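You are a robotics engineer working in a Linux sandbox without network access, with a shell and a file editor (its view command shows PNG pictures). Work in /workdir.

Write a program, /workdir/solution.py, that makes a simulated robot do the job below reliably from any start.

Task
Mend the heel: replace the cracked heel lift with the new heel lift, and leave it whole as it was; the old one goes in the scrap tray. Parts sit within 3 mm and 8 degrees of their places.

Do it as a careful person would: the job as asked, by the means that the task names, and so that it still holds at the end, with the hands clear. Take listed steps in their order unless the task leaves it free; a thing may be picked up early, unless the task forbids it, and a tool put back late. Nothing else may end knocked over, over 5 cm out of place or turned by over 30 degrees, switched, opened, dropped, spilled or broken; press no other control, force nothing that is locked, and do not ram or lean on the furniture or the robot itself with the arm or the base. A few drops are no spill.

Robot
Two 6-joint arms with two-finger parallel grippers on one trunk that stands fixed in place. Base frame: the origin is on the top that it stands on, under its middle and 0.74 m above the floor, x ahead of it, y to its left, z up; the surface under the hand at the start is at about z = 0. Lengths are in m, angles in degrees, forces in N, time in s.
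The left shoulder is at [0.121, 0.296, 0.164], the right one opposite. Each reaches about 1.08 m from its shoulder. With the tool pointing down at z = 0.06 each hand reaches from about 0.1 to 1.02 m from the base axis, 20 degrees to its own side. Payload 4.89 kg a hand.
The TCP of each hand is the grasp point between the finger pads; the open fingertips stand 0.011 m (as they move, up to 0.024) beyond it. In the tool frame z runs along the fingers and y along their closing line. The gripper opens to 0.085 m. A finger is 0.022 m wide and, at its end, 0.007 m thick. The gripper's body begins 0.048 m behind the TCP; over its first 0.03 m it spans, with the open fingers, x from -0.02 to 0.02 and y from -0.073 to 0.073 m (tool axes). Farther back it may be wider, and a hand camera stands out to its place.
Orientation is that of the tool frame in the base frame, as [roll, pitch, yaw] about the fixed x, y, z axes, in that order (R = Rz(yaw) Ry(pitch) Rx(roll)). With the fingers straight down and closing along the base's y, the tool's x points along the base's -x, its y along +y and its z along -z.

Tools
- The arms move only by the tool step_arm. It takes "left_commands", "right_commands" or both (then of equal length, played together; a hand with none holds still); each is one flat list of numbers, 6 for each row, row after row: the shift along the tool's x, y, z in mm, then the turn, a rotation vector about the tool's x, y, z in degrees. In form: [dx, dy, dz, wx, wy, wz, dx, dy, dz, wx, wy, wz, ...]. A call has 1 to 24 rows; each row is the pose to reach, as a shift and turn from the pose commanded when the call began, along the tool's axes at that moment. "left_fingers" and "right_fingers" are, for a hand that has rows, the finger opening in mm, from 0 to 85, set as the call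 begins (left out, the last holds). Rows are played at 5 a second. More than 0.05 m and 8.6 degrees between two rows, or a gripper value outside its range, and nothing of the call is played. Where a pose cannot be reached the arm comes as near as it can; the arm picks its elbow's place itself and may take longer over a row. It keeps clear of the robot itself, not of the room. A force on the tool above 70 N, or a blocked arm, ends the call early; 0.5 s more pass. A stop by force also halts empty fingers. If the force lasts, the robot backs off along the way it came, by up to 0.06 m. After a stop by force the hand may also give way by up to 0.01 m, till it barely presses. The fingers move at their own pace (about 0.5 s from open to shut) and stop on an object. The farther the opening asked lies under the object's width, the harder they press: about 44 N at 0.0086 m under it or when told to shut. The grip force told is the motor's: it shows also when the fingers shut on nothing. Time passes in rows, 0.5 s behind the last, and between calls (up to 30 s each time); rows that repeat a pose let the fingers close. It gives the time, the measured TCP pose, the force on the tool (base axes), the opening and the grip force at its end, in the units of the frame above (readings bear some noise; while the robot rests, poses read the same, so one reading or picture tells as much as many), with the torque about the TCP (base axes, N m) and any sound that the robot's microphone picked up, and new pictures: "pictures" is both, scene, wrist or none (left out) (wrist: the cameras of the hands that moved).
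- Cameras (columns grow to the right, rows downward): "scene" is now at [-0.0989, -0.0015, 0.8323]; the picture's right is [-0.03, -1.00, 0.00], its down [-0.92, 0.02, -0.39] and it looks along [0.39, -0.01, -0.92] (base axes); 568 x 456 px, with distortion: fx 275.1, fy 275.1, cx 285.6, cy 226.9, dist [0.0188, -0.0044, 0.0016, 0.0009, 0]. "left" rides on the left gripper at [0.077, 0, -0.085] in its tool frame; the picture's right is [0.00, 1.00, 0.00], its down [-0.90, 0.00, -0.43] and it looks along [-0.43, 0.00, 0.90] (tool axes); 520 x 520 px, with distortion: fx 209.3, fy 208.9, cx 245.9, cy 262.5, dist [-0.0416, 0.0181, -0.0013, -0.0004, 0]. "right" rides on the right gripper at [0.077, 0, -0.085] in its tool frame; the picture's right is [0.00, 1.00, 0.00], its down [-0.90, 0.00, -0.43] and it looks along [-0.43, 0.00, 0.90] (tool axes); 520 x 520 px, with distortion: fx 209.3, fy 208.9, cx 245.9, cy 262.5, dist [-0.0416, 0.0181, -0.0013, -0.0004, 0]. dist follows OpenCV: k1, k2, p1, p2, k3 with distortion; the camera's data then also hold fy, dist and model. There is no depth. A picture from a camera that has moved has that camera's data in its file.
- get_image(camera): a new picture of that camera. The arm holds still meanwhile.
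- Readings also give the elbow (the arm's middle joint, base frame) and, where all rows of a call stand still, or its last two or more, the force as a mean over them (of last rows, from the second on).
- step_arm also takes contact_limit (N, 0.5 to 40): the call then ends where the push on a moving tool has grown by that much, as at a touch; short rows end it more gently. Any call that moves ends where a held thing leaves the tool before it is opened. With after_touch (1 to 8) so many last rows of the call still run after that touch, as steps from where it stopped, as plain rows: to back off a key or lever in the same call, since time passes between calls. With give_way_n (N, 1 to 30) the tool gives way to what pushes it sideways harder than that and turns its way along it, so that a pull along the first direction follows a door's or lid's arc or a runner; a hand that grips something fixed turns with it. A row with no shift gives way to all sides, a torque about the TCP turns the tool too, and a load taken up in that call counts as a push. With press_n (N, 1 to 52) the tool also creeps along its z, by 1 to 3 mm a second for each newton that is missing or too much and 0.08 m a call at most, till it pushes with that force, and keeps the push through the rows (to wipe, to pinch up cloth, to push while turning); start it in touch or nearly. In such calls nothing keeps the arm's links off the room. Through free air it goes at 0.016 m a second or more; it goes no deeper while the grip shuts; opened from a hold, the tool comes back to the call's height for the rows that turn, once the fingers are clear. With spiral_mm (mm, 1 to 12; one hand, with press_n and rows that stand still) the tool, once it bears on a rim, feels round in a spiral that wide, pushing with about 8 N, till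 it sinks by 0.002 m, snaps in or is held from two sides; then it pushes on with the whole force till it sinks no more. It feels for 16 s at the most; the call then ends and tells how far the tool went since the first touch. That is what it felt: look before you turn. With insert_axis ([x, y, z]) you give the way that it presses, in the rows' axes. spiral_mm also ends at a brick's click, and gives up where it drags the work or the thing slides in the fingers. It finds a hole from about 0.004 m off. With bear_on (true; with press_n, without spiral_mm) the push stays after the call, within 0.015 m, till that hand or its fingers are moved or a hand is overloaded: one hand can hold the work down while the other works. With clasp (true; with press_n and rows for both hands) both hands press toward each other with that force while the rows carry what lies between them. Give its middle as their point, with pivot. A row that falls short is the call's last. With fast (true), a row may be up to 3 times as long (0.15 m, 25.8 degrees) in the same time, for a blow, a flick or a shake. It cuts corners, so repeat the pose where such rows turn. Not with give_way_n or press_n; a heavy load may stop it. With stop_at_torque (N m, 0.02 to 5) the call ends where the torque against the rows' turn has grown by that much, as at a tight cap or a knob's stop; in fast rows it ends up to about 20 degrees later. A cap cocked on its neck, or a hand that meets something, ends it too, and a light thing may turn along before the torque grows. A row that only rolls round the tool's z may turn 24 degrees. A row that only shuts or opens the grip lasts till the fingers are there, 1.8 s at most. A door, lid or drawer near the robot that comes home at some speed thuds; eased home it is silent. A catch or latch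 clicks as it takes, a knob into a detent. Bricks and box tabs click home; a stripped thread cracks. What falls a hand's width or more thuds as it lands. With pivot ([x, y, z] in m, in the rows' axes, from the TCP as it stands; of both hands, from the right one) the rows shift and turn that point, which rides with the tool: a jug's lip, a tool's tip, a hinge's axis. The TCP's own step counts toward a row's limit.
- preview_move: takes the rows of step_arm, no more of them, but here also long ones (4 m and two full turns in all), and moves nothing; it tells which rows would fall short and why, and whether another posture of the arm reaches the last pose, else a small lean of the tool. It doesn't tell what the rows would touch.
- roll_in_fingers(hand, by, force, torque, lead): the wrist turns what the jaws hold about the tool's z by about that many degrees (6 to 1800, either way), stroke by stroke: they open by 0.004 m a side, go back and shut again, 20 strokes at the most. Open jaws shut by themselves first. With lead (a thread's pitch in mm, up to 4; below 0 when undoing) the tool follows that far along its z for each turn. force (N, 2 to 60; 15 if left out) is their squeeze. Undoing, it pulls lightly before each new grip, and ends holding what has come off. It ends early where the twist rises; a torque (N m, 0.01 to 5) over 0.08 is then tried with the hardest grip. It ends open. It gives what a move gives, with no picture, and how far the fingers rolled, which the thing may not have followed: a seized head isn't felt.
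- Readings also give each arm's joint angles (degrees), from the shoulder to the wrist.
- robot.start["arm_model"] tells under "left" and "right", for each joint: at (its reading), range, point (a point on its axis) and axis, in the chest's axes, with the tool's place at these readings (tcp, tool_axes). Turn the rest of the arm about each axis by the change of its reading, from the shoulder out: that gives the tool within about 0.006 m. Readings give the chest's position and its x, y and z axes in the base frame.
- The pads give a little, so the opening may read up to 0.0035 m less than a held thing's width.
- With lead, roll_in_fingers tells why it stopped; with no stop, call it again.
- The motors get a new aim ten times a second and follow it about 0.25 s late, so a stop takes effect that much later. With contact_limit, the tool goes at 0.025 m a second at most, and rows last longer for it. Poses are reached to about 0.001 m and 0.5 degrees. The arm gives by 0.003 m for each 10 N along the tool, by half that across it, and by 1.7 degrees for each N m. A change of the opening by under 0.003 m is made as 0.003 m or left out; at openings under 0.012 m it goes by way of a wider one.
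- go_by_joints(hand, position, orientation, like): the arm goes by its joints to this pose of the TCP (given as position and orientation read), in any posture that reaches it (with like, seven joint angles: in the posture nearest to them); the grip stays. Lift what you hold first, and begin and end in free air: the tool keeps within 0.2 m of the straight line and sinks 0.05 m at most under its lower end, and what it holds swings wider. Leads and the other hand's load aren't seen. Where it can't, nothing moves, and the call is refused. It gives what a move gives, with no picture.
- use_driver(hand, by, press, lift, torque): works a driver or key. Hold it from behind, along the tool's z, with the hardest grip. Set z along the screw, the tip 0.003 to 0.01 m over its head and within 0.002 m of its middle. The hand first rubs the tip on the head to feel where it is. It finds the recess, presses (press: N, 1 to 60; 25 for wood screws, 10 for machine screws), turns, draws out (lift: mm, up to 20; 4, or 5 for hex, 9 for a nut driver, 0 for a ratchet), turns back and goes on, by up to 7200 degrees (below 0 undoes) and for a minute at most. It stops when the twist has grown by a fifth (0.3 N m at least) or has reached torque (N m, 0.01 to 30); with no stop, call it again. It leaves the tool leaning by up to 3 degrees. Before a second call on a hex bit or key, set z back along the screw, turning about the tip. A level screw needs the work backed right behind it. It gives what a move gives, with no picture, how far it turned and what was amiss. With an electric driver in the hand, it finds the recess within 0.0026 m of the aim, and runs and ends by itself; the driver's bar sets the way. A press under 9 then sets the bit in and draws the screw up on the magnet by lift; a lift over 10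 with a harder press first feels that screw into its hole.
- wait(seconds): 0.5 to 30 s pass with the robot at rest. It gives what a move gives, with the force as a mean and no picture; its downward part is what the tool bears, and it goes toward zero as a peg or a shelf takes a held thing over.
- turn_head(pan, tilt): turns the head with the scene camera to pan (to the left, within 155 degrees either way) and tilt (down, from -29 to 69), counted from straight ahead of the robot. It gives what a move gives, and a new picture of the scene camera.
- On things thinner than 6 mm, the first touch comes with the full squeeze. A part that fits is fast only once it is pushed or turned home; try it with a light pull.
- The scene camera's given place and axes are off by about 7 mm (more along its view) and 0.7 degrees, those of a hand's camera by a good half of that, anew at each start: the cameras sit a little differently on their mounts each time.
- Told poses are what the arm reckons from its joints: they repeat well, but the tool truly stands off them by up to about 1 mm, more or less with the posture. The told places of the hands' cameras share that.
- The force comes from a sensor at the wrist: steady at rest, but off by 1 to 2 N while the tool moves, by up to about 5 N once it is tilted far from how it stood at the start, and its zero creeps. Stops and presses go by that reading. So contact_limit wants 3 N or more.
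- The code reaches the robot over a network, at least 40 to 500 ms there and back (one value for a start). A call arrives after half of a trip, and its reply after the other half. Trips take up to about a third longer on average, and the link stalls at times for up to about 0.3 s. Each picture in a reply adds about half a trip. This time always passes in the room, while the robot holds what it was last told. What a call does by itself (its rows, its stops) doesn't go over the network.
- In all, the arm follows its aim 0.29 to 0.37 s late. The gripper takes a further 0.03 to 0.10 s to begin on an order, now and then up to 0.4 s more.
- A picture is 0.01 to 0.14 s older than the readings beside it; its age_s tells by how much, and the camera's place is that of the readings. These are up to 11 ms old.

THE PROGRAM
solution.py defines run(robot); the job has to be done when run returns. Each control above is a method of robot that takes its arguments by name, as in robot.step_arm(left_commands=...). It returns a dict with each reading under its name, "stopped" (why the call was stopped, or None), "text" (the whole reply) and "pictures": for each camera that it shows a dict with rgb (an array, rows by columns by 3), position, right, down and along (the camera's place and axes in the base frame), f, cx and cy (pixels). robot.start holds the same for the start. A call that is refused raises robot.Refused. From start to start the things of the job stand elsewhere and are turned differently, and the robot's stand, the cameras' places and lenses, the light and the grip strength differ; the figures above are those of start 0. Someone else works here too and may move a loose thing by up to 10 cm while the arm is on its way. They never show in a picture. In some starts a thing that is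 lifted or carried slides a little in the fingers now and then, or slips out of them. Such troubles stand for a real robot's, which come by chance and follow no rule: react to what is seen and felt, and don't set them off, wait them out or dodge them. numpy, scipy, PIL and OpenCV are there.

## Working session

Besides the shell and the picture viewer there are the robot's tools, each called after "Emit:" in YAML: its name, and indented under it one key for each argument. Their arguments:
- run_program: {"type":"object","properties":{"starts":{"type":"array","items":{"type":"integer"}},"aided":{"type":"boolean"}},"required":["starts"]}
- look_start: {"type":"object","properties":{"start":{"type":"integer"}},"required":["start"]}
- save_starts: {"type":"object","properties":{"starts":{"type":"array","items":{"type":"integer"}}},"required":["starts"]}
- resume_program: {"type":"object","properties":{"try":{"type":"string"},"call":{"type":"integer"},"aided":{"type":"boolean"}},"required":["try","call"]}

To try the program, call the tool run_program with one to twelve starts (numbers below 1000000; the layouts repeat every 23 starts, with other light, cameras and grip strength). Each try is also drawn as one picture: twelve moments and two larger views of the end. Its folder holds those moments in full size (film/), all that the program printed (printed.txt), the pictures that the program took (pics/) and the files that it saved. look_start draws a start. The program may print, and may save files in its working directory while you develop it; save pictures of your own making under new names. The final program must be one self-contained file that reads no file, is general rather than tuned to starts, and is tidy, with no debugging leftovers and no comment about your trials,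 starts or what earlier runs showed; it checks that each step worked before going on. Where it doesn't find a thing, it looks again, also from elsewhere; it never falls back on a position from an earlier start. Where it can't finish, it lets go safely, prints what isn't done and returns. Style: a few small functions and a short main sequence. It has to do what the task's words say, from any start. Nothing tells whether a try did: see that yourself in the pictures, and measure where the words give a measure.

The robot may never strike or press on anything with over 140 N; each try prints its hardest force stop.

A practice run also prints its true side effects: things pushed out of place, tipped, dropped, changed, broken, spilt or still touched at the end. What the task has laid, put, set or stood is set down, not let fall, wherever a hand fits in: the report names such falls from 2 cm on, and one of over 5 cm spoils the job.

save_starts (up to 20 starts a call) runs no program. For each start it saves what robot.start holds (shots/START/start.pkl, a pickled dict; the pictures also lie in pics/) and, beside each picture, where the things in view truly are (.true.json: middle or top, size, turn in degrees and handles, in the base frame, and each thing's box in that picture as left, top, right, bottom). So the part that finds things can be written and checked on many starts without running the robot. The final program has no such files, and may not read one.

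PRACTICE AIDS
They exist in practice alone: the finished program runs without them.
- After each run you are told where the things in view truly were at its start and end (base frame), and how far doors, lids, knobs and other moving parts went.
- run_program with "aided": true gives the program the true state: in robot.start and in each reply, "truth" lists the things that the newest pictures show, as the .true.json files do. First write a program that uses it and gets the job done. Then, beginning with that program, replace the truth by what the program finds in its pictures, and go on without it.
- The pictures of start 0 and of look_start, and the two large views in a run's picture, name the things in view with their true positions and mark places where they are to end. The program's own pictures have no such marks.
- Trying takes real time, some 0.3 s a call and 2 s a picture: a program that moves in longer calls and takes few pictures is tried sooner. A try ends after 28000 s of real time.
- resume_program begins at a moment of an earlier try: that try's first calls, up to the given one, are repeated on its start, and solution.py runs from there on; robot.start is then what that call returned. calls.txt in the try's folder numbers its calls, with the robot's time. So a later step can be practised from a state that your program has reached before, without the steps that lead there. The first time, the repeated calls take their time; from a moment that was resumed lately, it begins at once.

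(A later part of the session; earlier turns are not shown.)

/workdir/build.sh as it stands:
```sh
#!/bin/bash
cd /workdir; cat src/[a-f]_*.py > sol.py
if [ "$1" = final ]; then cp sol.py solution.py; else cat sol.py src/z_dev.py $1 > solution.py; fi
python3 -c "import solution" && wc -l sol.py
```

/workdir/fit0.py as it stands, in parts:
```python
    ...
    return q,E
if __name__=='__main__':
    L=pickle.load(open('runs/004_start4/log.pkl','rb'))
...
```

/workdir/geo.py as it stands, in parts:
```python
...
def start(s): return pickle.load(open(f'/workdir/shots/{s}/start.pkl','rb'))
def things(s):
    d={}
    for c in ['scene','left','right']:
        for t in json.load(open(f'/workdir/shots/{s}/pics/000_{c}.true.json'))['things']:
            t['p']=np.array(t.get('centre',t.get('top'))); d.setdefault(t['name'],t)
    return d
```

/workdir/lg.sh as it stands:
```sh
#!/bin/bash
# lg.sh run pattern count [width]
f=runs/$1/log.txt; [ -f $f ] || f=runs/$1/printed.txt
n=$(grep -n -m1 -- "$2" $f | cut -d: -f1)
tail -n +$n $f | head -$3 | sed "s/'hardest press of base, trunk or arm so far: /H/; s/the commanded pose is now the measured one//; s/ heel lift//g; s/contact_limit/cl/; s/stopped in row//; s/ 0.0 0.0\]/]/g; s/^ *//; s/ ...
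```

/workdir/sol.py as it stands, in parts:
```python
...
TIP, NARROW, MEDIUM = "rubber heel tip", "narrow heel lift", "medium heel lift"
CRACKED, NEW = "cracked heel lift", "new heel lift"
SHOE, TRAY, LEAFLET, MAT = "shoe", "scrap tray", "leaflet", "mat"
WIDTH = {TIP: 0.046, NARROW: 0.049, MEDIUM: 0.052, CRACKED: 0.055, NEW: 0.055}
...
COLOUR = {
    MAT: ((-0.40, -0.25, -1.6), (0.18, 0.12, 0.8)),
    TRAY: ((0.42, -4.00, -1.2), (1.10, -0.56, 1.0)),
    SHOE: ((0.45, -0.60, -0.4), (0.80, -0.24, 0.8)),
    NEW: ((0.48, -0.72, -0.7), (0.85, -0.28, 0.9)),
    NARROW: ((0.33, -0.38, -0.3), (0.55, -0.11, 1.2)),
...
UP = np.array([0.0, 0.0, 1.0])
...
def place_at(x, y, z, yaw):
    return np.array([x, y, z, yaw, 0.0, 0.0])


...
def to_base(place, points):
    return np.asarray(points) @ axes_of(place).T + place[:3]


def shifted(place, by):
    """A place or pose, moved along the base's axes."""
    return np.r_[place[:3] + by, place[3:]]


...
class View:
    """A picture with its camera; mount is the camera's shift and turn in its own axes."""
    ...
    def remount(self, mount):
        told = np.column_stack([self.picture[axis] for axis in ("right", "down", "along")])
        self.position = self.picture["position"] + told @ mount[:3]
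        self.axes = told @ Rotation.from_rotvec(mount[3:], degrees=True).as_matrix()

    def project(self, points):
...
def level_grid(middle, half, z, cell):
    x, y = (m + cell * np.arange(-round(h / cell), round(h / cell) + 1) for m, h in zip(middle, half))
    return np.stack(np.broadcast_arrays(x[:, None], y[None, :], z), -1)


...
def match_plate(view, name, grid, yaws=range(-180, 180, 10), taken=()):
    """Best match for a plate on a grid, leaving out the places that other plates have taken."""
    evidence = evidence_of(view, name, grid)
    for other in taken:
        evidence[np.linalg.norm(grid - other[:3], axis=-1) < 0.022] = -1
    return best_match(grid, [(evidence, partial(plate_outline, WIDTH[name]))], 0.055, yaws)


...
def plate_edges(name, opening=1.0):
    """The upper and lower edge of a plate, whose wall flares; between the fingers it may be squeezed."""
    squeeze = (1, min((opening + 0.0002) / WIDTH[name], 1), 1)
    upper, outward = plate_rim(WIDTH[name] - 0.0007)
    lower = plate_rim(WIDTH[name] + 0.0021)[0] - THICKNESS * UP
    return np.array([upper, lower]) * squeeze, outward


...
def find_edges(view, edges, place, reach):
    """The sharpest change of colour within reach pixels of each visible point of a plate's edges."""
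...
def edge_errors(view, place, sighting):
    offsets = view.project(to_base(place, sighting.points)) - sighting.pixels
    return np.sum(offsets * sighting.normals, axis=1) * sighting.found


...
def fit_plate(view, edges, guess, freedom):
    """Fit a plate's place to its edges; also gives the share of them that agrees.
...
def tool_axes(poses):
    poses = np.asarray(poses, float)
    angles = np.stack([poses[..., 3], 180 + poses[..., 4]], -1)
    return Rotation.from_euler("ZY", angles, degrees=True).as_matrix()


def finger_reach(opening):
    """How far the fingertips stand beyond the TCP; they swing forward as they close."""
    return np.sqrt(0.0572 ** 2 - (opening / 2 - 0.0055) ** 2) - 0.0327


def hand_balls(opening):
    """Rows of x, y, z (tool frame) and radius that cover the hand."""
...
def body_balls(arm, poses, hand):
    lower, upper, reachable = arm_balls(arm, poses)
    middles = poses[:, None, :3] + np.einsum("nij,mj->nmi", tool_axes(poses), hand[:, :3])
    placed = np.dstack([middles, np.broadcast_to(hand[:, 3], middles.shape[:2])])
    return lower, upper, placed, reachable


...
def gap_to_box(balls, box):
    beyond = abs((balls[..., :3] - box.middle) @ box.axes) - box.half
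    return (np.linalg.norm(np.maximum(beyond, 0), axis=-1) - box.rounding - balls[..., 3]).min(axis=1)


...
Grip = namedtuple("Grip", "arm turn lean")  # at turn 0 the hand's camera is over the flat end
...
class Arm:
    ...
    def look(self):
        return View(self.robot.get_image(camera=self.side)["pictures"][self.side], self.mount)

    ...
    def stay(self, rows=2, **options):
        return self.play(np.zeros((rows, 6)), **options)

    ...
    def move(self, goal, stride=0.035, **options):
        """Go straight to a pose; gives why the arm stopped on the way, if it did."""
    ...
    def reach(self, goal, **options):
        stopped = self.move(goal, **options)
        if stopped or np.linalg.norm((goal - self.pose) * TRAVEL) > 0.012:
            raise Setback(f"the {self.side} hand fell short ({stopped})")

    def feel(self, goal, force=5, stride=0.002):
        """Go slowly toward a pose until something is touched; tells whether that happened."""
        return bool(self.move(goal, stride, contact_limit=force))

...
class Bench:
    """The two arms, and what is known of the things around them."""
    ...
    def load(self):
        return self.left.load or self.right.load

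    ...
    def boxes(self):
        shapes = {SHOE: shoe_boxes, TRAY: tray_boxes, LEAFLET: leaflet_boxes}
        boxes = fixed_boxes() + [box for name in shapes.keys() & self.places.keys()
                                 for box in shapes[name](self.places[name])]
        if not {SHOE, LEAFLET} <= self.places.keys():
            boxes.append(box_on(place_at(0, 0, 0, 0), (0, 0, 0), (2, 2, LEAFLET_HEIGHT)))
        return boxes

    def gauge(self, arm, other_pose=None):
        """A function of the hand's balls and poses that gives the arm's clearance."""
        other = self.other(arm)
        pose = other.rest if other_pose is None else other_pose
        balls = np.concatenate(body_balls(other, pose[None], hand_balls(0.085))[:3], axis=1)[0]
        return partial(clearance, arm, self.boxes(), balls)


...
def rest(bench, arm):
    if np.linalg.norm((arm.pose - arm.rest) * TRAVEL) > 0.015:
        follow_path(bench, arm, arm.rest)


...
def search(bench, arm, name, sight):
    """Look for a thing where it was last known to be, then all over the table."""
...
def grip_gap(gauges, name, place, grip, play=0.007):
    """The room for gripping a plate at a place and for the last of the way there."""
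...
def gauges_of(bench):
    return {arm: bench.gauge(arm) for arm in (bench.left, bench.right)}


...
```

View /workdir/runs/010_start1/film.png

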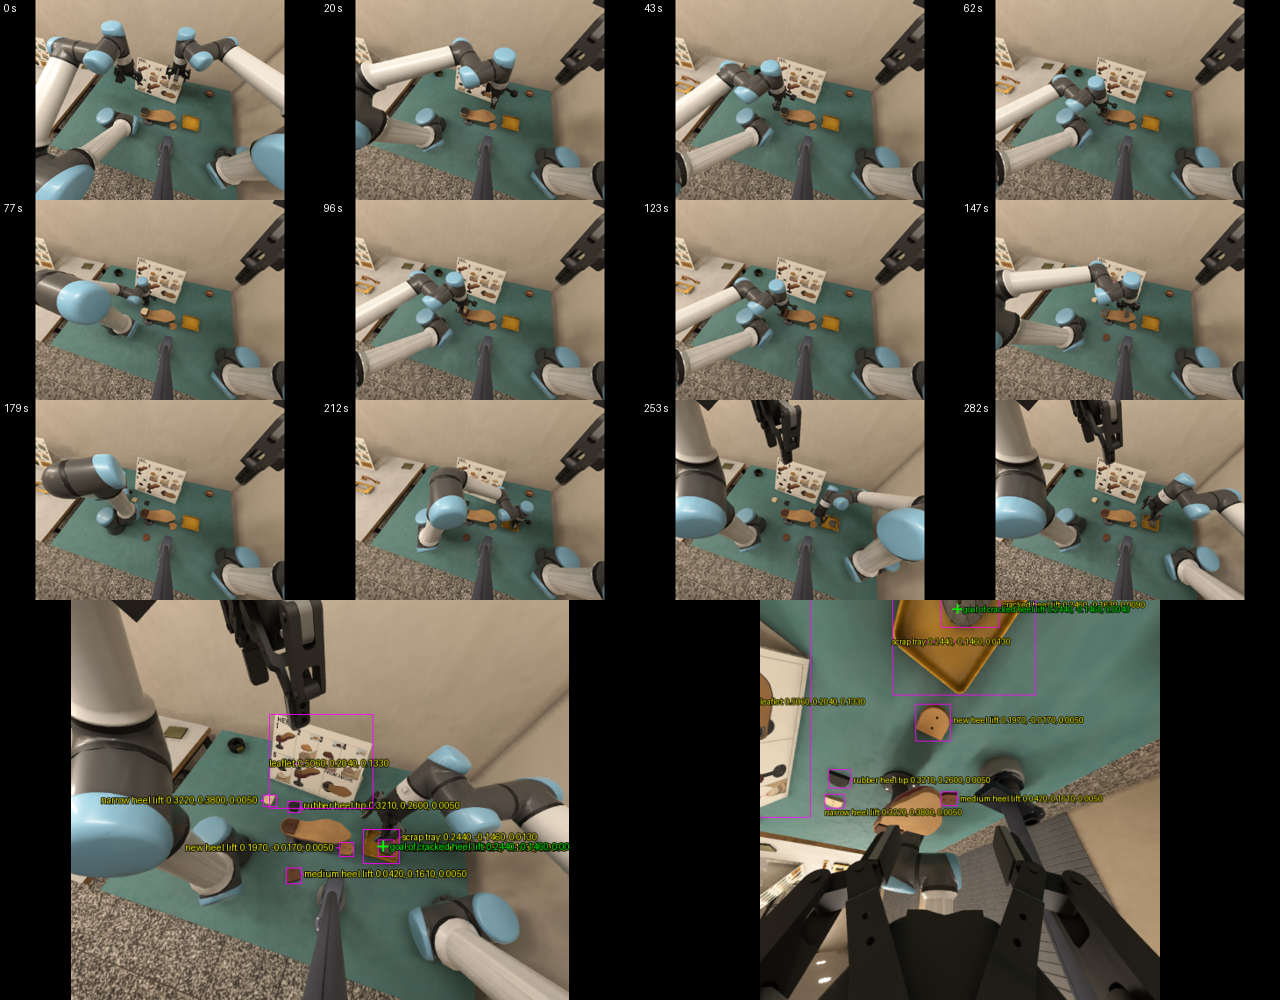

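```bash
cd /workdir; grep -h "sight_tip\|calibrate" runs/010_start3/printed.txt | cut -c1-150; grep -h calibrate runs/010*/printed.txt | sed -n '2~2p'; cat > v6.py <<'E'
import pickle, numpy as np, cv2, sys
from sol import *
L=pickle.load(open('runs/010_start0/log.pkl','rb')); L3=pickle.load(open('runs/010_start3/log.pkl','rb'))
def ov(l):
    v=View(l['pic'],l['mount']); im=np.asarray(l['pic']['rgb']).copy()
    m=cv2.inRange(v.tone,*COLOUR[TRAY]); im[cv2.morphologyEx(m,cv2.MORPH_GRADIENT,np.ones((2,2)))>0]=(255,0,255)
    t=l['truth'][TRAY]; pl=place_at(*t['centre'][:2],0,t['yaw']); 
    for z in (0,.025):
        q=v.project(to_base(pl,[(a*t['size'][0]/2,b*t['size'][1]/2,z) for a,b in ((1,1),(1,-1),(-1,-1),(-1,1))]))
        cv2.polylines(im,[q.round().astype(np.int32)],True,(0,255,255) if z else (0,0,255))
    print(t); return im
ims=[ov(L[i]) for i in (11,13,21)]+[np.asarray(L3[i]['pic']['rgb']) for i in (6,7,16)]
cv2.imwrite('v1.png',np.vstack([np.hstack(ims[:3]),np.hstack(ims[3:])])[...,::-1])
E
python3 v6.py | head -1
```

```text
   sight_tip [230.0 100.0 175.0 -90.0 0.0 0.0] -> [233.4 111.8 171.3 -89.4 0.0 0.0] 
   sight_tip [233.4 111.8 175.0 -89.4 0.0 0.0] -> [232.4 112.7 171.4 -89.3 0.0 0.0] 
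   sight_tip [232.4 112.7 175.0 -89.3 0.0 0.0] -> [229.6 113.4 172.0 -90.2 0.0 0.0] 
   sight_tip [229.6 113.4 175.0 -90.2 0.0 0.0] -> [231.1 110.8 174.0 -89.4 0.0 0.0] 
   sight_tip [231.1 110.8 175.0 -89.4 0.0 0.0] -> [226.0 111.1 175.4 -90.7 0.0 0.0] 
   sight_tip [226.0 111.1 175.0 -90.7 0.0 0.0] -> [226.0 109.9 173.0 -90.3 0.0 0.0] 
   calibrate  -> ([-4.8 4.3 -4.2 1.4 0.5 -0.2], [230.0 109.9 175.0 -89.8 0.0 0.0], 0.4108) 
   calibrate  -> ([-4.8 4.5 -4.6 1.4 0.5 -0.2], [230.0 109.9 175.4 -89.8 0.0 0.0], 0.4109) 
   calibrate  -> ([-3.4 -5.3 -7.7 -0.5 -0.3 0.5], [230.8 209.7 175.8 -89.9 0.0 0.0], 0.2879) 
   calibrate  -> ([-0.1 0.6 -14.0 0.0 -0.3 0.4], [180.5 209.2 175.8 -90.9 0.0 0.0], 0.3153) 
   calibrate  -> ([-0.6 1.6 -3.8 -0.9 0.5 -0.2], [230.4 210.2 175.2 -89.8 0.0 0.0], 0.2867) 
   calibrate  -> ([-4.8 4.5 -4.6 1.4 0.5 -0.2], [230.0 109.9 175.4 -89.8 0.0 0.0], 0.4109) 
   calibrate  -> ([3.0 -4.8 1.4 -1.0 -0.2 -0.1], [180.3 209.5 175.0 -90.3 0.0 0.0], 0.2923) 
   calibrate  -> ([2.6 -3.6 -6.8 -0.5 -0.2 -0.1], [230.1 160.6 174.8 -89.7 0.0 0.0], 0.2279) 
{'name': 'scrap tray', 'centre': [0.357, -0.089, 0.013], 'size': [0.13, 0.11, 0.025], 'yaw': 87.0, 'tilt': 0, 'foot_top_z': [0.0, 0.025]}
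```

View /workdir/v1.png

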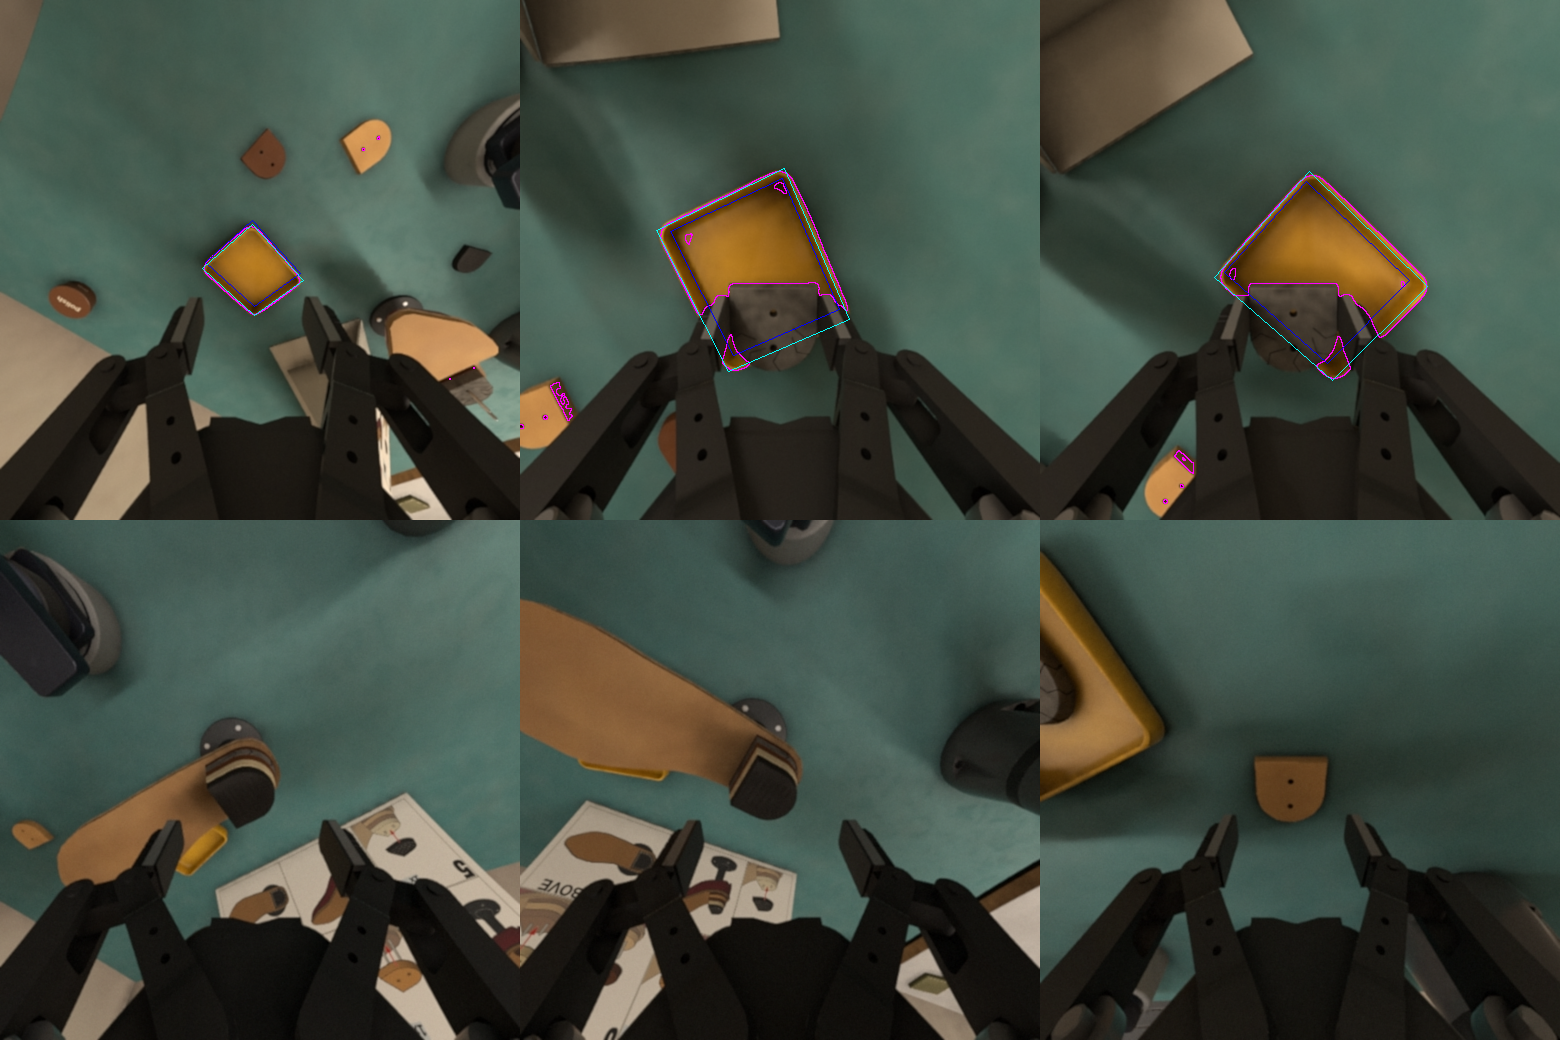

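```bash
cd /workdir; cat > cal.py <<'E'
import pickle, numpy as np, cv2, sys, glob
from sol import *
np.set_printoptions(suppress=True,precision=2,linewidth=200)
def mm(p): return np.r_[p[:3]*1000,p[3:]]
def sightings(L):
    S=[]
    for i,l in enumerate(L):
        if l['side']!='left' or i<5: continue
        for n,t in l['truth'].items():
            if n not in WIDTH or t['tilt']>0: continue
            z=t['centre'][2]
            if not (z<.007 or (n==TIP and abs(z-.17)<.0005) or (n==l['load'] and n!=TIP)): continue
            g=place_at(*t['centre'][:2],z+.005,t['yaw']); v=View(l['pic'])
            if np.linalg.norm(v.position-g[:3])>.25: continue
            sc,gu=match_plate(v,n,level_grid(g[:2],(.07,.07),g[2]-.003,.001),[g[3]])
            r=[fit_plate(v,plate_edges(n),np.r_[to_base(place_at(*q[:2],g[2],g[3]),(a,0,0)),g[3:]],np.array([.01,.01,.01,5,0,0])) for q in (gu,g) for a in (0,-.003,.003,-.006,.006)]
            s,p=max(r,key=lambda x:x[0])
            if s>.85: S.append((i,v,find_edges(v,plate_edges(n),p,1.5),g,n))
    return S
if __name__=='__main__':
  for run in sys.argv[1:]:
    L=pickle.load(open(f'runs/{run}/log.pkl','rb')); S=sightings(L)
    f0=[(v.picture['f'],v.picture['fy']) for _,v,*_ in S]
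    print(run,len(S),'used',mm(L[12]['mount']),'f',f0[0],L[5]['pic']['dist'][:2])
    for ff in (0,1):
        def err(x):
            out=[]
            for (i,v,s,g,n),f in zip(S,f0):
                v.picture['f'],v.picture['fy']=np.array(f)*(1+ff*x[6]/100); v.remount(np.r_[x[:3]/1000,x[3:6]])
                out.append(edge_errors(v,shifted(g,x[7:10]/1000),s))
            return np.r_[np.concatenate(out),.02*x,x[7:10]]
        r=least_squares(err,np.zeros(10),loss='soft_l1',f_scale=.5); print('    ',r.x,'%.2f'%np.mean(abs(r.fun)))
E
python3 cal.py 008_start17 010_start{0,1,2,3,6,7}
```

```text
008_start17 18 used [-1.32 -4.92 -2.12 -0.08  0.76 -0.39] f (209.3, 208.9) [-0.04  0.02]
     [ 1.22 -4.05 -1.43  0.44 -0.03 -0.   -0.    0.17  0.03  0.16] 0.65
     [ 0.86 -4.61 -5.33  0.23  0.09  0.    2.6   0.22  0.05  0.15] 0.64
010_start0 13 used [-3.38 -5.32 -7.69 -0.5  -0.33  0.46] f (209.3, 208.9) [-0.04  0.02]
     [-4.62 -4.62 -4.3  -0.15  0.12  0.44  0.    0.75 -0.57 -0.05] 0.70
     [-4.58 -4.81 -2.49 -0.23  0.1   0.45 -1.26  0.77 -0.54  0.02] 0.70
010_start1 9 used [ -0.1    0.57 -14.01   0.04  -0.27   0.42] f (209.3, 208.9) [-0.04  0.02]
     [  0.8   -0.75 -11.18  -0.23  -0.67  -0.43  -0.     0.39  -0.93  -0.1 ] 0.48
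     [  0.88  -0.68 -10.94  -0.21  -0.69  -0.43  -0.19   0.38  -0.93  -0.09] 0.48
010_start2 17 used [-0.62  1.64 -3.78 -0.88  0.53 -0.15] f (209.3, 208.9) [-0.04  0.02]
     [ 0.28  1.8  -0.08 -0.86  0.18 -0.15 -0.    0.61  0.16 -0.41] 0.65
     [ 0.66  2.71  3.82 -0.5   0.08 -0.15 -3.02  0.48  0.24 -0.5 ] 0.59
010_start3 9 used [-4.85  4.51 -4.63  1.36  0.48 -0.2 ] f (209.3, 208.9) [-0.04  0.02]
     [ -3.56  -6.23 -12.76  -1.32   0.17   0.2    0.     0.02   0.39  -0.39] 0.75
     [-4.36 -4.94 -6.94 -0.91  0.44  0.04 -3.9   0.02  0.41 -0.29] 0.72
010_start6 7 used [ 3.01 -4.75  1.45 -1.05 -0.22 -0.11] f (209.3, 208.9) [-0.04  0.02]
     [ 2.46 -1.54  3.35  0.09 -0.05 -0.44 -0.    0.3  -0.31 -0.04] 0.58
     [ 2.22 -2.98 -7.51 -0.41  0.03 -0.47  6.2   0.3  -0.36  0.04] 0.52
010_start7 21 used [ 2.56 -3.64 -6.81 -0.46 -0.21 -0.14] f (209.3, 208.9) [-0.04  0.02]
     [ 3.98 -3.8  -4.75 -0.7  -0.76 -0.02 -0.    0.15  0.38  0.56] 0.62
     [ 4.4  -3.   -1.36 -0.36 -0.91 -0.02 -2.53  0.03  0.39  0.47] 0.59
```

```bash
cd /workdir; cat > slides.py <<'E'
import re,sys,os,numpy as np
for run in sys.argv[1:]:
    f=run+'/log.txt'; f=f if os.path.exists(f) else run+'/printed.txt'
    prev=None
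    for l in open(f):
        if not l.lstrip().startswith('#') or 'LOOK' in l: continue
        m=re.search(r"IN \[([^\]]*)\] y(\S+) t(\d+)",l)
        if not m: prev=None; continue
        v=np.array([float(x) for x in m[1].split()]+[float(m[2]),float(m[3])])
        if prev is not None and (np.any(abs(v-prev)[:3]>1.5) or abs(v-prev)[4]>2): print(run,prev,l.strip()[:200])
        prev=v
E
python3 slides.py runs/010*; grep -h "LOOK" runs/010_start7/printed.txt | sed 's/.*\(.new[^)]*)\).*/\1/' | uniq | head -5; grep -v "^ \|STEP" runs/010_start{2,7}/printed.txt
```

```text
runs/010_start0 [-13.  -0.  16.   0.   0.] #92 l t=170.8 [361.5 -104.2 240.5 -117.4 -0.1] F [0.1, 0.3, -0.3] o 0.0547  ['IN [-13.  -1.  17.] y0 t20']
runs/010_start0 [-13.  -1.  17.   0.  20.] #94 l t=173.1 [348.9 -116.1 74.1 -139.9 20.2] F [-0.1, 0.3, 0.2] o 0.0547  ['IN [-13.  -0.  17.] y-0 t0']
runs/010_start2 [ 8.  0. 19. -0.  0.] #78 l t=174.6 [362.0 611.7 62.4 90.5 -14.9] F [0.5, -0.4, -0.1] o 0.0547  ['IN [ 8.  0. 21.] y-0 t1']
runs/010_start2 [-4. -0. 19. -0.  2.] #123 l t=267.0 [230.0 207.0 216.3 90.3 -0.1] F [0.7, -1.0, 0.4] o 0.0547  ['IN [-4.  0. 20.] y-0 t5']
runs/010_start2 [-4.  0. 19.  0.  5.] #128 l t=274.3 [230.0 206.1 182.7 89.8 0.1] F [0.2, 0.1, 0.0] o 0.0547 {'contact_limit': 6} ['IN [-4. -0. 21.] y0 t5', 'stopped in row 11 (left hand): TOUCH']
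runs/010_start2 [-4. -0. 20.  0.  4.] #132 l t=297.2 [230.2 205.4 158.4 89.6 0.1] F [1.7, 19.4, 8.2] o 0.0547 {'press_n': 14, 'spiral_mm': 4} ['IN [-4.  0. 18.] y0 t1', 'the left tool went since the first touch: [0.0001, -0.0007, -0.0029]
runs/010_start6 [-4. -0. 17.  1.  0.] #105 l t=201.4 [239.0 -198.4 89.6 35.1 0.1] F [0.3, 0.7, 0.5] o 0.0547  ['IN [-5. -0. 19.] y-0 t2', 'hardest press of base, trunk or arm so far: 81 N']
runs/010_start7 [ 8. -1. 17. -0.  0.] #75 l t=150.4 [440.7 411.4 62.8 90.1 -15.0] F [1.0, 0.7, -0.8] o 0.0547  ['IN [ 7. -0. 19.] y-0 t0']
runs/010_start7 [ 12.   0.  16. 180.   0.] #122 l t=233.4 [262.3 -84.9 240.5 60.0 0.1] F [-0.1, 0.1, 0.2] o 0.0547  ['IN [12.  0. 17.] y-180 t20']
runs/010_start7 [  12.    0.   17. -180.   20.] #124 l t=239.5 [301.3 -98.9 204.7 -105.2 -13.3] F [-0.8, 0.0, 0.7] o 0.0547  ['IN [12. -0. 16.] y179 t6']
runs/010_start7 [ 12.  -0.  16. 179.   6.] #125 l t=242.7 [321.0 -106.5 187.2 -187.3 -20.0] F [-0.2, 1.5, -0.7] o 0.0547  ['IN [13. -0. 17.] y179 t0']
runs/010_start7 [ 13.   0.  16. 180.   1.] #128 l t=249.8 [329.8 -250.1 239.5 -41.3 -20.5] F [-0.5, -0.9, 1.4] o 0.0547  ['IN [11. -0. 17.] y179 t1']
runs/010_start7 [-4. -1. 18.  1.  0.] #209 l t=399.7 [230.4 157.6 206.2 90.0 -0.0] F [0.6, 0.4, 0.6] o 0.0488 {'contact_limit': 8} ['IN [-2.  0. 18.] y-0 t0']
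'new': (161, -228, 5, -162.0, 0)
'new': (231, 162, 199, -90.0, 0)
'new': (230, 161, 187, -90.0, 0)
'new': (230, 160, 140, -90.0, 0)
runs/010_start2/printed.txt:The heel is mended.
runs/010_start7/printed.txt:lay the cracked heel lift in the scrap tray: the cracked heel lift has left the fingers
runs/010_start7/printed.txt:lay the cracked heel lift in the scrap tray: there is no room over the scrap tray
runs/010_start7/printed.txt:The heel is mended.
```

```bash
cd /workdir; ./lg.sh 010_start2 "#118 " 24 170; ./lg.sh 010_start7 "#73 " 24 230 | grep -v "LOOK"; grep -h "LOOK" runs/010_start7/printed.txt | sed 's/.*LOOK \([0-9]*\).*\(.cra[^)]*)\).*/\1 \2/' | uniq -f1 | head
```

```text
#118 l t=252.9 [384.4 -255.4 46.8 -109.7 0.0] F [0.1, 0.1, 0.9] o 0.0697  
#119 l t=254.9 [384.7 -256.3 22.2 -109.2 -0.0] F [-0.1, 0.0, 0.9] o 0.0697 {cl: 8} 
#120 l t=256.9 [384.6 -256.3 22.5 -109.2 -0.0] F [0.0, 0.2, 0.9] o 0.0547  
#121 l t=259.0 [384.6 -256.0 66.4 -109.2 0.1] F [0.0, 0.2, -0.4] o 0.0547  [IN [-4. -0. 18.] y0 t2]
#122 l t=263.1 [329.8 50.1 339.9 -9.6 0.1] F [0.3, -0.9, 0.0] o 0.0547  [IN [-4. -0. 19.] y-0 t2]
#123 l t=267.0 [230.0 207.0 216.3 90.3 -0.1] F [0.7, -1.0, 0.4] o 0.0547  [IN [-4.  0. 20.] y-0 t5]
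#124 LOOK 18 {new: (230, 211, 196, -90.0, 5), med: (242, 620, 5, -90.0, 0), nar: (302, 520, 5, -90.0, 0), rub: (62, 160, 5, -150.0, 0), cra: (214, -223, 9, -80.0, 0)}
sight_load [230.0 210.0 204.2 -89.8] -> [230.6 210.1 203.3 -89.4] 
#125 l t=269.3 [230.0 206.7 206.1 90.3 0.1] F [-0.1, 0.4, 0.6] o 0.0547 {cl: 8} [IN [-4.  0. 20.] y-0 t5]
#126 LOOK 19 {new: (230, 211, 186, -90.0, 5), med: (242, 620, 5, -90.0, 0), nar: (302, 520, 5, -90.0, 0), rub: (62, 160, 5, -150.0, 0), cra: (214, -223, 9, -80.0, 0)}
sight_load [230.7 209.8 193.1 -89.8] -> [230.5 210.1 192.9 -89.3] 
line_up new -> [229.9 206.8 206.4 89.8 0.1] 
#127 l t=271.3 [230.2 206.7 198.5 89.8 0.1] F [0.6, -0.3, 0.7] o 0.0547  [IN [-4.  0. 19.] y0 t5]
#128 l t=274.3 [230.0 206.1 182.7 89.8 0.1] F [0.2, 0.1, 0.0] o 0.0547 {cl: 6} [IN [-4. -0. 21.] y0 t5,  11 (left hand): TOUCH]
#129 l t=276.9 [230.3 206.0 162.1 89.8 0.2] F [-0.4, -3.8, 3.2] o 0.0547 {press_n: 14} [IN [-4.  0. 20.] y0 t5]
#130 l t=278.1 [229.9 206.0 162.2 89.7 0.3] F [0.0, -4.2, 0.7] o 0.0547  [IN [-4. -0. 20.] y0 t5]
#131 l t=279.7 [230.0 206.0 161.7 89.8 0.1] F [-0.2, 0.4, 0.8] o 0.0547 {cl: 6} [IN [-4. -0. 20.] y0 t4,  3 (left hand): TOUCH]
#132 l t=297.2 [230.2 205.4 158.4 89.6 0.1] F [1.7, 19.4, 8.2] o 0.0547 {press_n: 14, spiral_mm: 4} [IN [-4.  0. 18.] y0 t1, the left tool went since the first touch: [0.
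#133 l t=298.5 [230.0 205.4 158.3 89.6 -0.0] F [3.5, 17.0, -0.9] o 0.0547  [IN [-4. -0. 18.] y0 t0]
#134 l t=300.6 [230.0 205.4 158.3 89.6 -0.0] F [0.2, 0.1, 0.6] o 0.0644  
#135 l t=302.4 [229.7 202.5 203.9 90.1 0.5] F [-0.1, -0.1, -0.1] o 0.0644  
STEP fit the medium
choose_grip medium [242.0 620.0 10.0 -89.9] (G(l,0,0)) -> G(l,0,0) 
#136 l t=303.6 [229.8 202.4 203.9 90.1 0.5] F [-0.2, -0.3, 0.5] o 0.0644  
#73 l t=145.8 [230.0 163.3 216.7 90.0 -15.0] F [1.1, 0.6, -0.9] o 0.0547  [IN [ 8.  0. 18.] y-0 t0]
free_place G(l,0,0) -> [442.0 420.0 10.0 -90.0] 
#74 l t=147.8 [330.4 200.4 240.0 90.0 -15.0] F [1.0, 0.8, -0.9] o 0.0547  [IN [ 8. -1. 17.] y-0 t0]
#75 l t=150.4 [440.7 411.4 62.8 90.1 -15.0] F [1.0, 0.7, -0.8] o 0.0547  [IN [ 7. -0. 19.] y-0 t0]
#76 l t=152.5 [441.5 420.7 35.5 90.0 -15.0] F [1.2, 0.9, -0.6] o 0.0547 {cl: 5} [IN [ 8. -0. 18.] y-0 t0]
#77 l t=155.1 [442.4 421.6 24.6 90.1 -14.9] F [1.4, 1.0, 0.5] o 0.0547 {cl: 4} [IN [ 8. -1. 18.] y-0 t0,  10 (left hand): TOUCH]
#78 l t=156.8 [442.4 421.6 24.6 90.1 -15.0] F [1.0, 1.0, -0.2] o 0.0644  
#79 l t=158.4 [442.7 409.8 68.5 90.0 -15.1] F [1.3, 0.9, -0.8] o 0.0644  
choose_grip cracked [442.0 420.0 10.0 -90.0] (G(l,0,0), G(l,180,0), G(l,0,20), G(l,180,20), G(l,0,-20), G(l,180,-20)) -> G(l,0,0) 
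#80 l t=159.6 [442.7 409.8 68.5 90.0 -15.0] F [0.9, 1.0, -0.5] o 0.0695  
#81 l t=161.1 [441.9 417.0 61.5 90.0 0.1] F [0.4, 0.1, 0.2] o 0.0695  
sight_plate cracked -> [442.5 418.7 10.3 -89.8] 
#83 l t=162.5 [442.3 415.9 47.4 90.0 0.1] F [-0.1, 0.3, 0.4] o 0.0695  
#84 l t=164.5 [442.4 416.1 22.6 90.5 -0.0] F [0.6, 0.4, 0.5] o 0.0695 {cl: 8} 
#85 l t=166.4 [442.3 416.1 22.5 90.5 -0.0] F [0.3, 0.5, 0.8] o 0.0547  
#86 l t=168.2 [442.0 415.8 65.8 90.5 -0.3] F [-0.3, 0.2, -0.1] o 0.0417  [IN [-1.  0. 61.] y-0 t0,  5 (left hand): the held thing left the tool; ]
lay the cracked in the scrap tray: the cracked has left the fingers
#87 l t=169.4 [442.0 415.8 65.7 90.5 -0.3] F [0.0, 0.2, -0.3] o 0.0417  
#88 l t=170.8 [442.0 415.8 65.7 90.5 -0.3] F [0.3, 0.3, -0.1] o 0.0683  
#89 l t=173.3 [441.9 415.5 105.7 90.5 -0.3] F [0.2, 0.4, -0.1] o 0.0683 {cl: 15} 
#90 r t=174.5 [105.2 -124.7 710.2 39.9 0.1] F [0.0, 0.3, 0.2] o 0.0852  
#91 l t=177.4 [441.9 415.6 239.8 90.5 0.0] F [-0.1, 0.2, -0.3] o 0.0683  
0 'cra': (230, 160, 140, -90.0, 0)
12 'cra': (443, 419, 5, -90.0, 0)
13 'cra': (442, 417, 5, -90.0, 0)
15 'cra': (274, -118, 58, 60.0, 0)
16 'cra': (301, -241, 5, 60.0, 0)
17 'cra': (256, -108, 55, 60.0, 0)
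18 'cra': (256, -95, 224, 60.0, 20)
19 'cra': (286, -103, 56, 172.0, 1)
20 'cra': (273, -127, 55, 105.0, 1)
21 'cra': (278, -132, 55, 105.0, 1)
```

```bash
cd /workdir; cat geo.py | head -30; cat > feas.py <<'E'
import pickle, numpy as np, sys
from sol import *
import sol
from geo import start, things
np.set_printoptions(suppress=True,precision=3,linewidth=200)
def bench_of(s):
    class R: pass
    R.start=start(s); b=Bench(R); T=things(s)
    t=T[TIP]; b.places[SHOE]=place_at(*t['centre'][:2],.175,t['yaw'])
    for n,z in ((TRAY,.025),(NEW,.01),(LEAFLET,0)):
        if n in T: b.places[n]=place_at(*T[n]['centre'][:2],z,T[n]['yaw'])
    if TRAY not in T: b.places[TRAY]=place_at(*T['heel scrap']['top'][:2],.025,T['heel scrap']['yaw'])
    if LEAFLET in T: b.places[LEAFLET][:3]=to_base(b.places[LEAFLET],(0,-.028,0))
    return b
if __name__=='__main__':
  print(start(1)['arm_model']['left']['range'])
  for s in range(23):
    b=bench_of(s); g=gauges_of(b); p=b.places[NEW]
    best=[]
    for arm in (b.left,b.right):
        best.append([int(1000*max(grip_gap(g,NEW,p,Grip(arm,t,l*k)) for t in (0,90,180,270) for k in (1,-1))) for l in (0,15,30,42,55)])
    print(s,b.places[SHOE][:2],p[[0,1,3]],b.places[TRAY][[0,1,3]],b.places[LEAFLET][[0,1,3]],best)
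E
python3 feas.py
```

```text
import numpy as np, cv2, pickle, json
def project(pic,P):
    d=np.asarray(P,float)-pic['position']
    z=d@pic['along']; z=np.where(z>1e-3,z,np.nan)
    x=d@pic['right']/z; y=d@pic['down']/z
    k1,k2,p1,p2,k3=pic['dist']; r=x*x+y*y; g=1+r*(k1+r*(k2+r*k3))
    u=x*g+2*p1*x*y+p2*(r+2*x*x); v=y*g+p1*(r+2*y*y)+2*p2*x*y
    out=np.stack([u*pic['f']+pic['cx'],v*pic['fy']+pic['cy']],-1)
    out[~(r<3.5)]=-1e4
    return out
def ortho(pic,z,x0,x1,y0,y1,res):
    X,Y=np.meshgrid(np.arange(x1,x0,-res),np.arange(y1,y0,-res),indexing='ij')
    uv=project(pic,np.stack([X,Y,np.full_like(X,z)],-1)).astype(np.float32)
    return cv2.remap(pic['rgb'],uv[...,0],uv[...,1],cv2.INTER_CUBIC)
def start(s): return pickle.load(open(f'/workdir/shots/{s}/start.pkl','rb'))
def things(s):
    d={}
    for c in ['scene','left','right']:
        for t in json.load(open(f'/workdir/shots/{s}/pics/000_{c}.true.json'))['things']:
            t['p']=np.array(t.get('centre',t.get('top'))); d.setdefault(t['name'],t)
    return d
[[-170.0, 170.0], [-95.0, 112.0], [0.0, 0.0], [2.0, 164.0], [-66.0, 273.0], [-170.0, 170.0], [-175.0, 175.0]]
0 [0.23 0.21] [ 0.112 -0.116 -7.   ] [ 0.357 -0.089 87.   ] [   0.42     0.311 -111.   ] [[10, 40, 37, 20, 15], [-46, 8, 15, 32, 19]]
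1 [0.18 0.21] [  0.184  -0.018 118.   ] [ 0.244 -0.146 91.   ] [  0.478   0.207 -97.   ] [[-35, -18, -15, -7, 3], [-35, -18, 0, 11, 3]]
2 [0.23 0.21] [ 0.25  -0.068 70.   ] [ 0.225 -0.212 55.   ] [   0.415    0.27  -104.   ] [[9, 17, 20, 12, 1], [9, 17, 18, 18, 15]]
3 [0.23 0.11] [ 0.177 -0.336 -5.   ] [  0.331  -0.078 -70.   ] [  0.529   0.104 -84.   ] [[4, 18, 24, 27, 19], [-1000, -1000, -32, 4, -30]]
4 [0.23 0.21] [   0.191   -0.023 -105.   ] [  0.206  -0.188 -95.   ] [  0.546   0.308 -86.   ] [[-18, -6, 17, 12, 1], [-18, -6, 17, 4, 1]]
5 [0.28 0.21] [  0.154  -0.035 -69.   ] [  0.339  -0.164 -57.   ] [   0.464    0.214 -111.   ] [[16, 28, 37, 32, 19], [16, 13, 10, -23, -16]]
6 [0.18 0.21] [ 0.112  0.002 82.   ] [   0.24    -0.198 -101.   ] [  0.49   0.3  -92.  ] [[-33, -26, -25, -15, -14], [-33, -26, -25, -17, -14]]
7 [0.23 0.16] [   0.161   -0.228 -162.   ] [  0.268  -0.1   -75.   ] [   0.527    0.133 -105.   ] [[39, 40, 37, 23, 3], [-1000, -29, 14, 24, 3]]
8 [0.28 0.16] [   0.137   -0.049 -130.   ] [  0.333  -0.097 -87.   ] [   0.566    0.077 -105.   ] [[-2, 16, 19, 27, 19], [-2, 8, 17, 27, 19]]
9 [0.28 0.16] [  0.112  -0.073 145.   ] [  0.293  -0.16  116.   ] [  0.524   0.233 -69.   ] [[-14, 6, 18, 23, -1], [-14, -14, 1, 23, -1]]
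10 [0.23 0.16] [ 0.166 -0.029 39.   ] [   0.323   -0.214 -166.   ] [  0.526   0.274 -82.   ] [[-27, -22, -13, -5, -7], [-27, -22, -8, -5, -6]]
11 [0.23 0.01] [  0.335  -0.097 -15.   ] [   0.258   -0.25  -168.   ] [  0.478  -0.044 -88.   ] [[2, 4, 11, 7, -1], [2, 4, 11, 7, -1]]
12 [0.28 0.16] [   0.121   -0.027 -120.   ] [  0.118  -0.26  -10.   ] [  0.511   0.159 -97.   ] [[-21, -2, 22, 9, 11], [-21, -2, 22, 9, 16]]
13 [0.28 0.16] [  0.217  -0.196 -77.   ] [  0.167   0.043 127.   ] [  0.516   0.17  -83.   ] [[39, 40, 37, 32, 19], [-26, 5, 37, 32, 19]]
14 [0.23 0.21] [   0.131    0.164 -131.   ] [  0.245  -0.063 -88.   ] [   0.457    0.166 -101.   ] [[8, 12, -13, -52, -51], [8, 14, -15, -41, -37]]
15 [0.28 0.16] [  0.155  -0.063 -91.   ] [  0.317  -0.123 144.   ] [   0.56    0.09 -100.  ] [[19, 29, 35, 27, -2], [14, 10, 1, 2, 6]]
16 [0.23 0.21] [  0.367   0.102 106.   ] [   0.318   -0.165 -112.   ] [  0.548   0.166 -98.   ] [[25, 25, 35, 32, 18], [25, 25, 35, 32, 18]]
17 [0.28 0.21] [ 0.227 -0.112 31.   ] [   0.454   -0.152 -112.   ] [  0.464   0.227 -77.   ] [[39, 40, 37, 32, 19], [12, 35, 24, 31, 19]]
18 [0.23 0.21] [ 0.121 -0.151 41.   ] [  0.343  -0.132 -62.   ] [  0.542   0.095 -93.   ] [[25, 40, 37, 32, 19], [-64, -21, 37, 0, -18]]
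19 [0.23 0.21] [  0.158  -0.106 150.   ] [  0.332  -0.128 -67.   ] [  0.434   0.207 -78.   ] [[39, 40, 37, 30, 7], [-17, 17, 14, 30, 7]]
20 [0.28 0.11] [   0.148   -0.182 -104.   ] [  0.348  -0.174 -85.   ] [  0.553   0.036 -79.   ] [[39, 40, 37, 32, 11], [-1000, -35, 37, 32, 19]]
21 [0.28 0.16] [  0.34  -0.18 -66.  ] [  0.501  -0.114 -52.   ] [   0.513    0.218 -100.   ] [[39, 40, 37, 32, 2], [33, 40, 37, 20, -5]]
22 [0.33 0.11] [ 0.176 -0.021 12.   ] [  0.416  -0.187 -93.   ] [   0.519    0.246 -107.   ] [[26, 27, 23, 31, 19], [26, 27, 23, 13, 19]]
```

```bash
cd /workdir; cat > x1.py <<'E'

def run(robot):
    b=Bench(robot); a=b.left
    def tr():
        t=[t for t in a.reply['truth'] if t['name']==NEW][0]; return np.array(t['centre']),t['yaw'],t['tilt']
    rest(b,b.right)
    a.reach(np.array([.16,-.23,.34,-90,0]),opening=0); a.look()
    a.reach(np.array([.16,-.23,.08,-90,0])); a.stay(8)
    for lean,d,off,depth in ((0,(0,-.06),0,.002),(30,(.06,0),.012,.002),(-35,(0,-.05),.012,.003),(-35,(-.05,0),.015,.002),(45,(0,.05),.012,.003)):
        c=tr()[0]
        pose=np.r_[c[0],c[1]+np.sign(lean)*off,.01,-90,lean]
        pose=shifted(pose,-tool_axes(pose)@(-.011*np.sign(lean),0,finger_reach(0.0)))
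        a.reach(shifted(pose,.015*UP)); a.feel(shifted(pose,-.006*UP),force=4)
        p=shifted(a.pose,-depth*UP); a.move(p)
        a.move(shifted(p,np.r_[d,0]),stride=.006)
        a.move(shifted(a.pose,.02*UP))
        print('DRAG',lean,d,tr()[0]-c,tr()[1:])
E
./build.sh x1.py
```

```text
1062 sol.py
```

Emit:
run_program:
  starts: [7]
  aided: true

```text
start 7: the program crashed; ended at 34 s after 16 calls; force stops 0; side effects: none; picture: runs/011_start7/film.png
truly, at the start (base frame, m): new heel lift middle [0.161, -0.228, 0.005], turned -162.0 degrees; medium heel lift middle [0.23, 0.16, 0.15], turned -90.0 degrees; narrow heel lift middle [0.23, 0.16, 0.16], turned -90.0 degrees; rubber heel tip middle [0.23, 0.16, 0.17], turned -90.0 degrees; cracked heel lift middle [0.23, 0.16, 0.14], turned -90.0 degrees; heel scrap top [0.268, -0.1, 0.004], turned -75.0 degrees; leaflet middle [0.554, 0.126, 0.133], turned -105.0 degrees; scrap tray middle [0.268, -0.1, 0.013], turned -75.0 degrees
truly, at the end (base frame, m): new heel lift middle [0.161, -0.288, 0.005], turned -162.0 degrees; medium heel lift middle [0.23, 0.16, 0.15], turned -90.0 degrees; narrow heel lift middle [0.23, 0.16, 0.16], turned -90.0 degrees; rubber heel tip middle [0.23, 0.16, 0.17], turned -90.0 degrees; cracked heel lift middle [0.23, 0.16, 0.14], turned -90.0 degrees; heel scrap top [0.268, -0.1, 0.004], turned -75.0 degrees; scrap tray middle [0.268, -0.1, 0.013], turned -75.0 degrees
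[0.1, 0.0, -0.4] o 0.0852  
   #2 l t=8.2 [159.5 -230.2 339.6 -89.7 0.0] F [0.2, 0.5, -0.3] o 0.0  
   #3 LOOK 0 {'new': (161, -228, 5, -162.0, 0), 'med': (230, 160, 150, -90.0, 0), 'nar': (230, 160, 160, -90.0, 0), 'rub': (230, 160, 170, -90.0, 0), 'cra': (230, 160, 140, -90.0, 0), 'scr': (268, -100, 13, -75.0, 0)}
   #4 l t=10.9 [160.2 -229.6 80.3 -90.2 -0.1] F [0.2, 0.1, 0.5] o 0.0  
   #5 l t=13.3 [160.2 -229.5 80.2 -90.2 -0.1] F [0.2, 0.4, 0.5] o 0.0  
   #6 l t=14.4 [161.0 -228.3 48.7 -90.2 0.2] F [0.0, -0.1, 0.4] o 0.0  
   #7 l t=17.3 [160.9 -227.7 33.1 -90.2 0.1] F [0.4, -0.2, 1.4] o 0.0 {'contact_limit': 4} ['stopped in row 11 (left hand): TOUCH']
   #8 l t=18.4 [160.9 -227.7 33.1 -90.2 0.1] F [-0.2, 1.5, 5.2] o 0.0  
   #9 l t=21.4 [161.5 -288.1 33.2 -90.1 0.1] F [0.4, 3.4, 9.4] o 0.0  
   #10 l t=22.4 [161.2 -287.8 49.5 -90.2 0.1] F [0.1, -0.1, -0.1] o 0.0  
DRAG 0 (0, -0.06) [ 0.   -0.06  0.  ] (-162.0, 0)
   #11 l t=24.3 [161.0 -278.9 51.7 -89.8 29.9] F [2.1, 0.8, -1.1] o 0.0  
   #12 l t=26.1 [161.2 -278.8 44.9 -89.8 29.9] F [2.2, 0.6, -0.8] o 0.0 {'contact_limit': 4} ["left hand out of reach, approached as far as the arm can: row 5 (row 5: the arm would meet the robot's body; short by 0.003 m and 0.0 degrees)"]
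   #13 l t=27.1 [161.2 -278.8 45.0 -89.7 29.9] F [2.1, 0.7, -0.9] o 0.0  
   #14 l t=30.2 [221.2 -278.5 42.2 -89.7 29.9] F [2.0, 1.2, -1.0] o 0.0  
   #15 l t=31.2 [220.9 -278.2 62.9 -89.8 29.9] F [1.9, 1.4, -1.2] o 0.0  
DRAG 30 (0.06, 0) [0. 0. 0.] (-162.0, 0)
   #16 l t=34.0 [170.0 -299.7 64.7 -89.9 -27.6] F [-2.3, -0.8, 1.9] o 0.0  ['the left forearm leant on something, up to 63 N', 'hardest press of base, trunk or arm so far: 62 N', 'stopped in row 10 (left hand): the arm was blocked (forearm on something outside); the commanded pose is now the measured one']
Traceback (most recent call last):
  File "solution.py", line 1126, in run
    a.reach(shifted(pose,.015*UP)); a.feel(shifted(pose,-.006*UP),force=4)
    ~~~~~~~^^^^^^^^^^^^^^^^^^^^^^^
  File "solution.py", line 560, in reach
    raise Setback(f"the {self.side} hand fell short ({stopped})")
<run_path>.Setback: the left hand fell short (stopped in row 10 (left hand): the arm was blocked (forearm on something outside); the commanded pose is now the measured one)
```

```bash
cd /workdir; cat > t1.py <<'E'
from feas import *
b=bench_of(7); a=b.left; g=b.gauge(a)
for p in [(.1612,-.2788,.0449,-89.8,29.9),(.2212,-.2785,.0422,-89.8,29.9),(.17,-.2997,.0647,-89.9,-27.6)]:
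    lo,up,pl,ok=body_balls(a,np.array([p],float),hand_balls(.0)); mv=np.concatenate([up,pl],1)
    print(p,ok,g(hand_balls(0.),np.array(p)),'span',np.linalg.norm(up[0,13,:3]-a.base).round(3),np.array([gap_to_box(mv,x)[0] for x in b.boxes()]))
    print('   elbow',up[0,4,:3],'cuff',up[0,13,:3])
print(finger_reach(0.), finger_reach(.015))
E
python3 t1.py
```

```text
(0.1612, -0.2788, 0.0449, -89.8, 29.9) [ True] [-0.027] span 0.74 [ 0.239  0.205 -0.027  0.272  0.051  0.39   0.334  0.258  0.223  0.183  0.178  0.155  0.149  0.143  0.103  0.207  0.198  0.102  0.253  0.306]
   elbow [0.159 0.085 0.407] cuff [ 0.265 -0.278  0.303]
(0.2212, -0.2785, 0.0422, -89.8, 29.9) [ True] [-0.006] span 0.748 [ 0.249  0.194 -0.006  0.291  0.051  0.339  0.321  0.242  0.207  0.168  0.168  0.147  0.141  0.137  0.079  0.205  0.154  0.08   0.21   0.263]
   elbow [0.184 0.086 0.396] cuff [ 0.317 -0.27   0.299]
(0.17, -0.2997, 0.0647, -89.9, -27.6) [ True] [0.018] span 0.518 [0.143 0.072 0.059 0.196 0.19  0.398 0.216 0.173 0.142 0.132 0.067 0.026 0.021 0.018 0.082 0.132 0.164 0.08  0.164 0.21 ]
   elbow [0.152 0.2   0.516] cuff [ 0.258 -0.053  0.236]
0.02423496289627315 0.02446502427183951
```

```bash
cd /workdir; ls runs/011_start7/film; python3 -c "
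from PIL import Image
i=Image.open('runs/011_start7/film.png'); i.crop((70,600,1170,1000)).resize((1375,500),Image.BICUBIC).save('v1.png')"
```

```text
00_0s.png
01_8s.png
02_8s.png
03_13s.png
04_13s.png
05_18s.png
06_18s.png
07_24s.png
08_24s.png
09_30s.png
10_30s.png
11_34s.png
```

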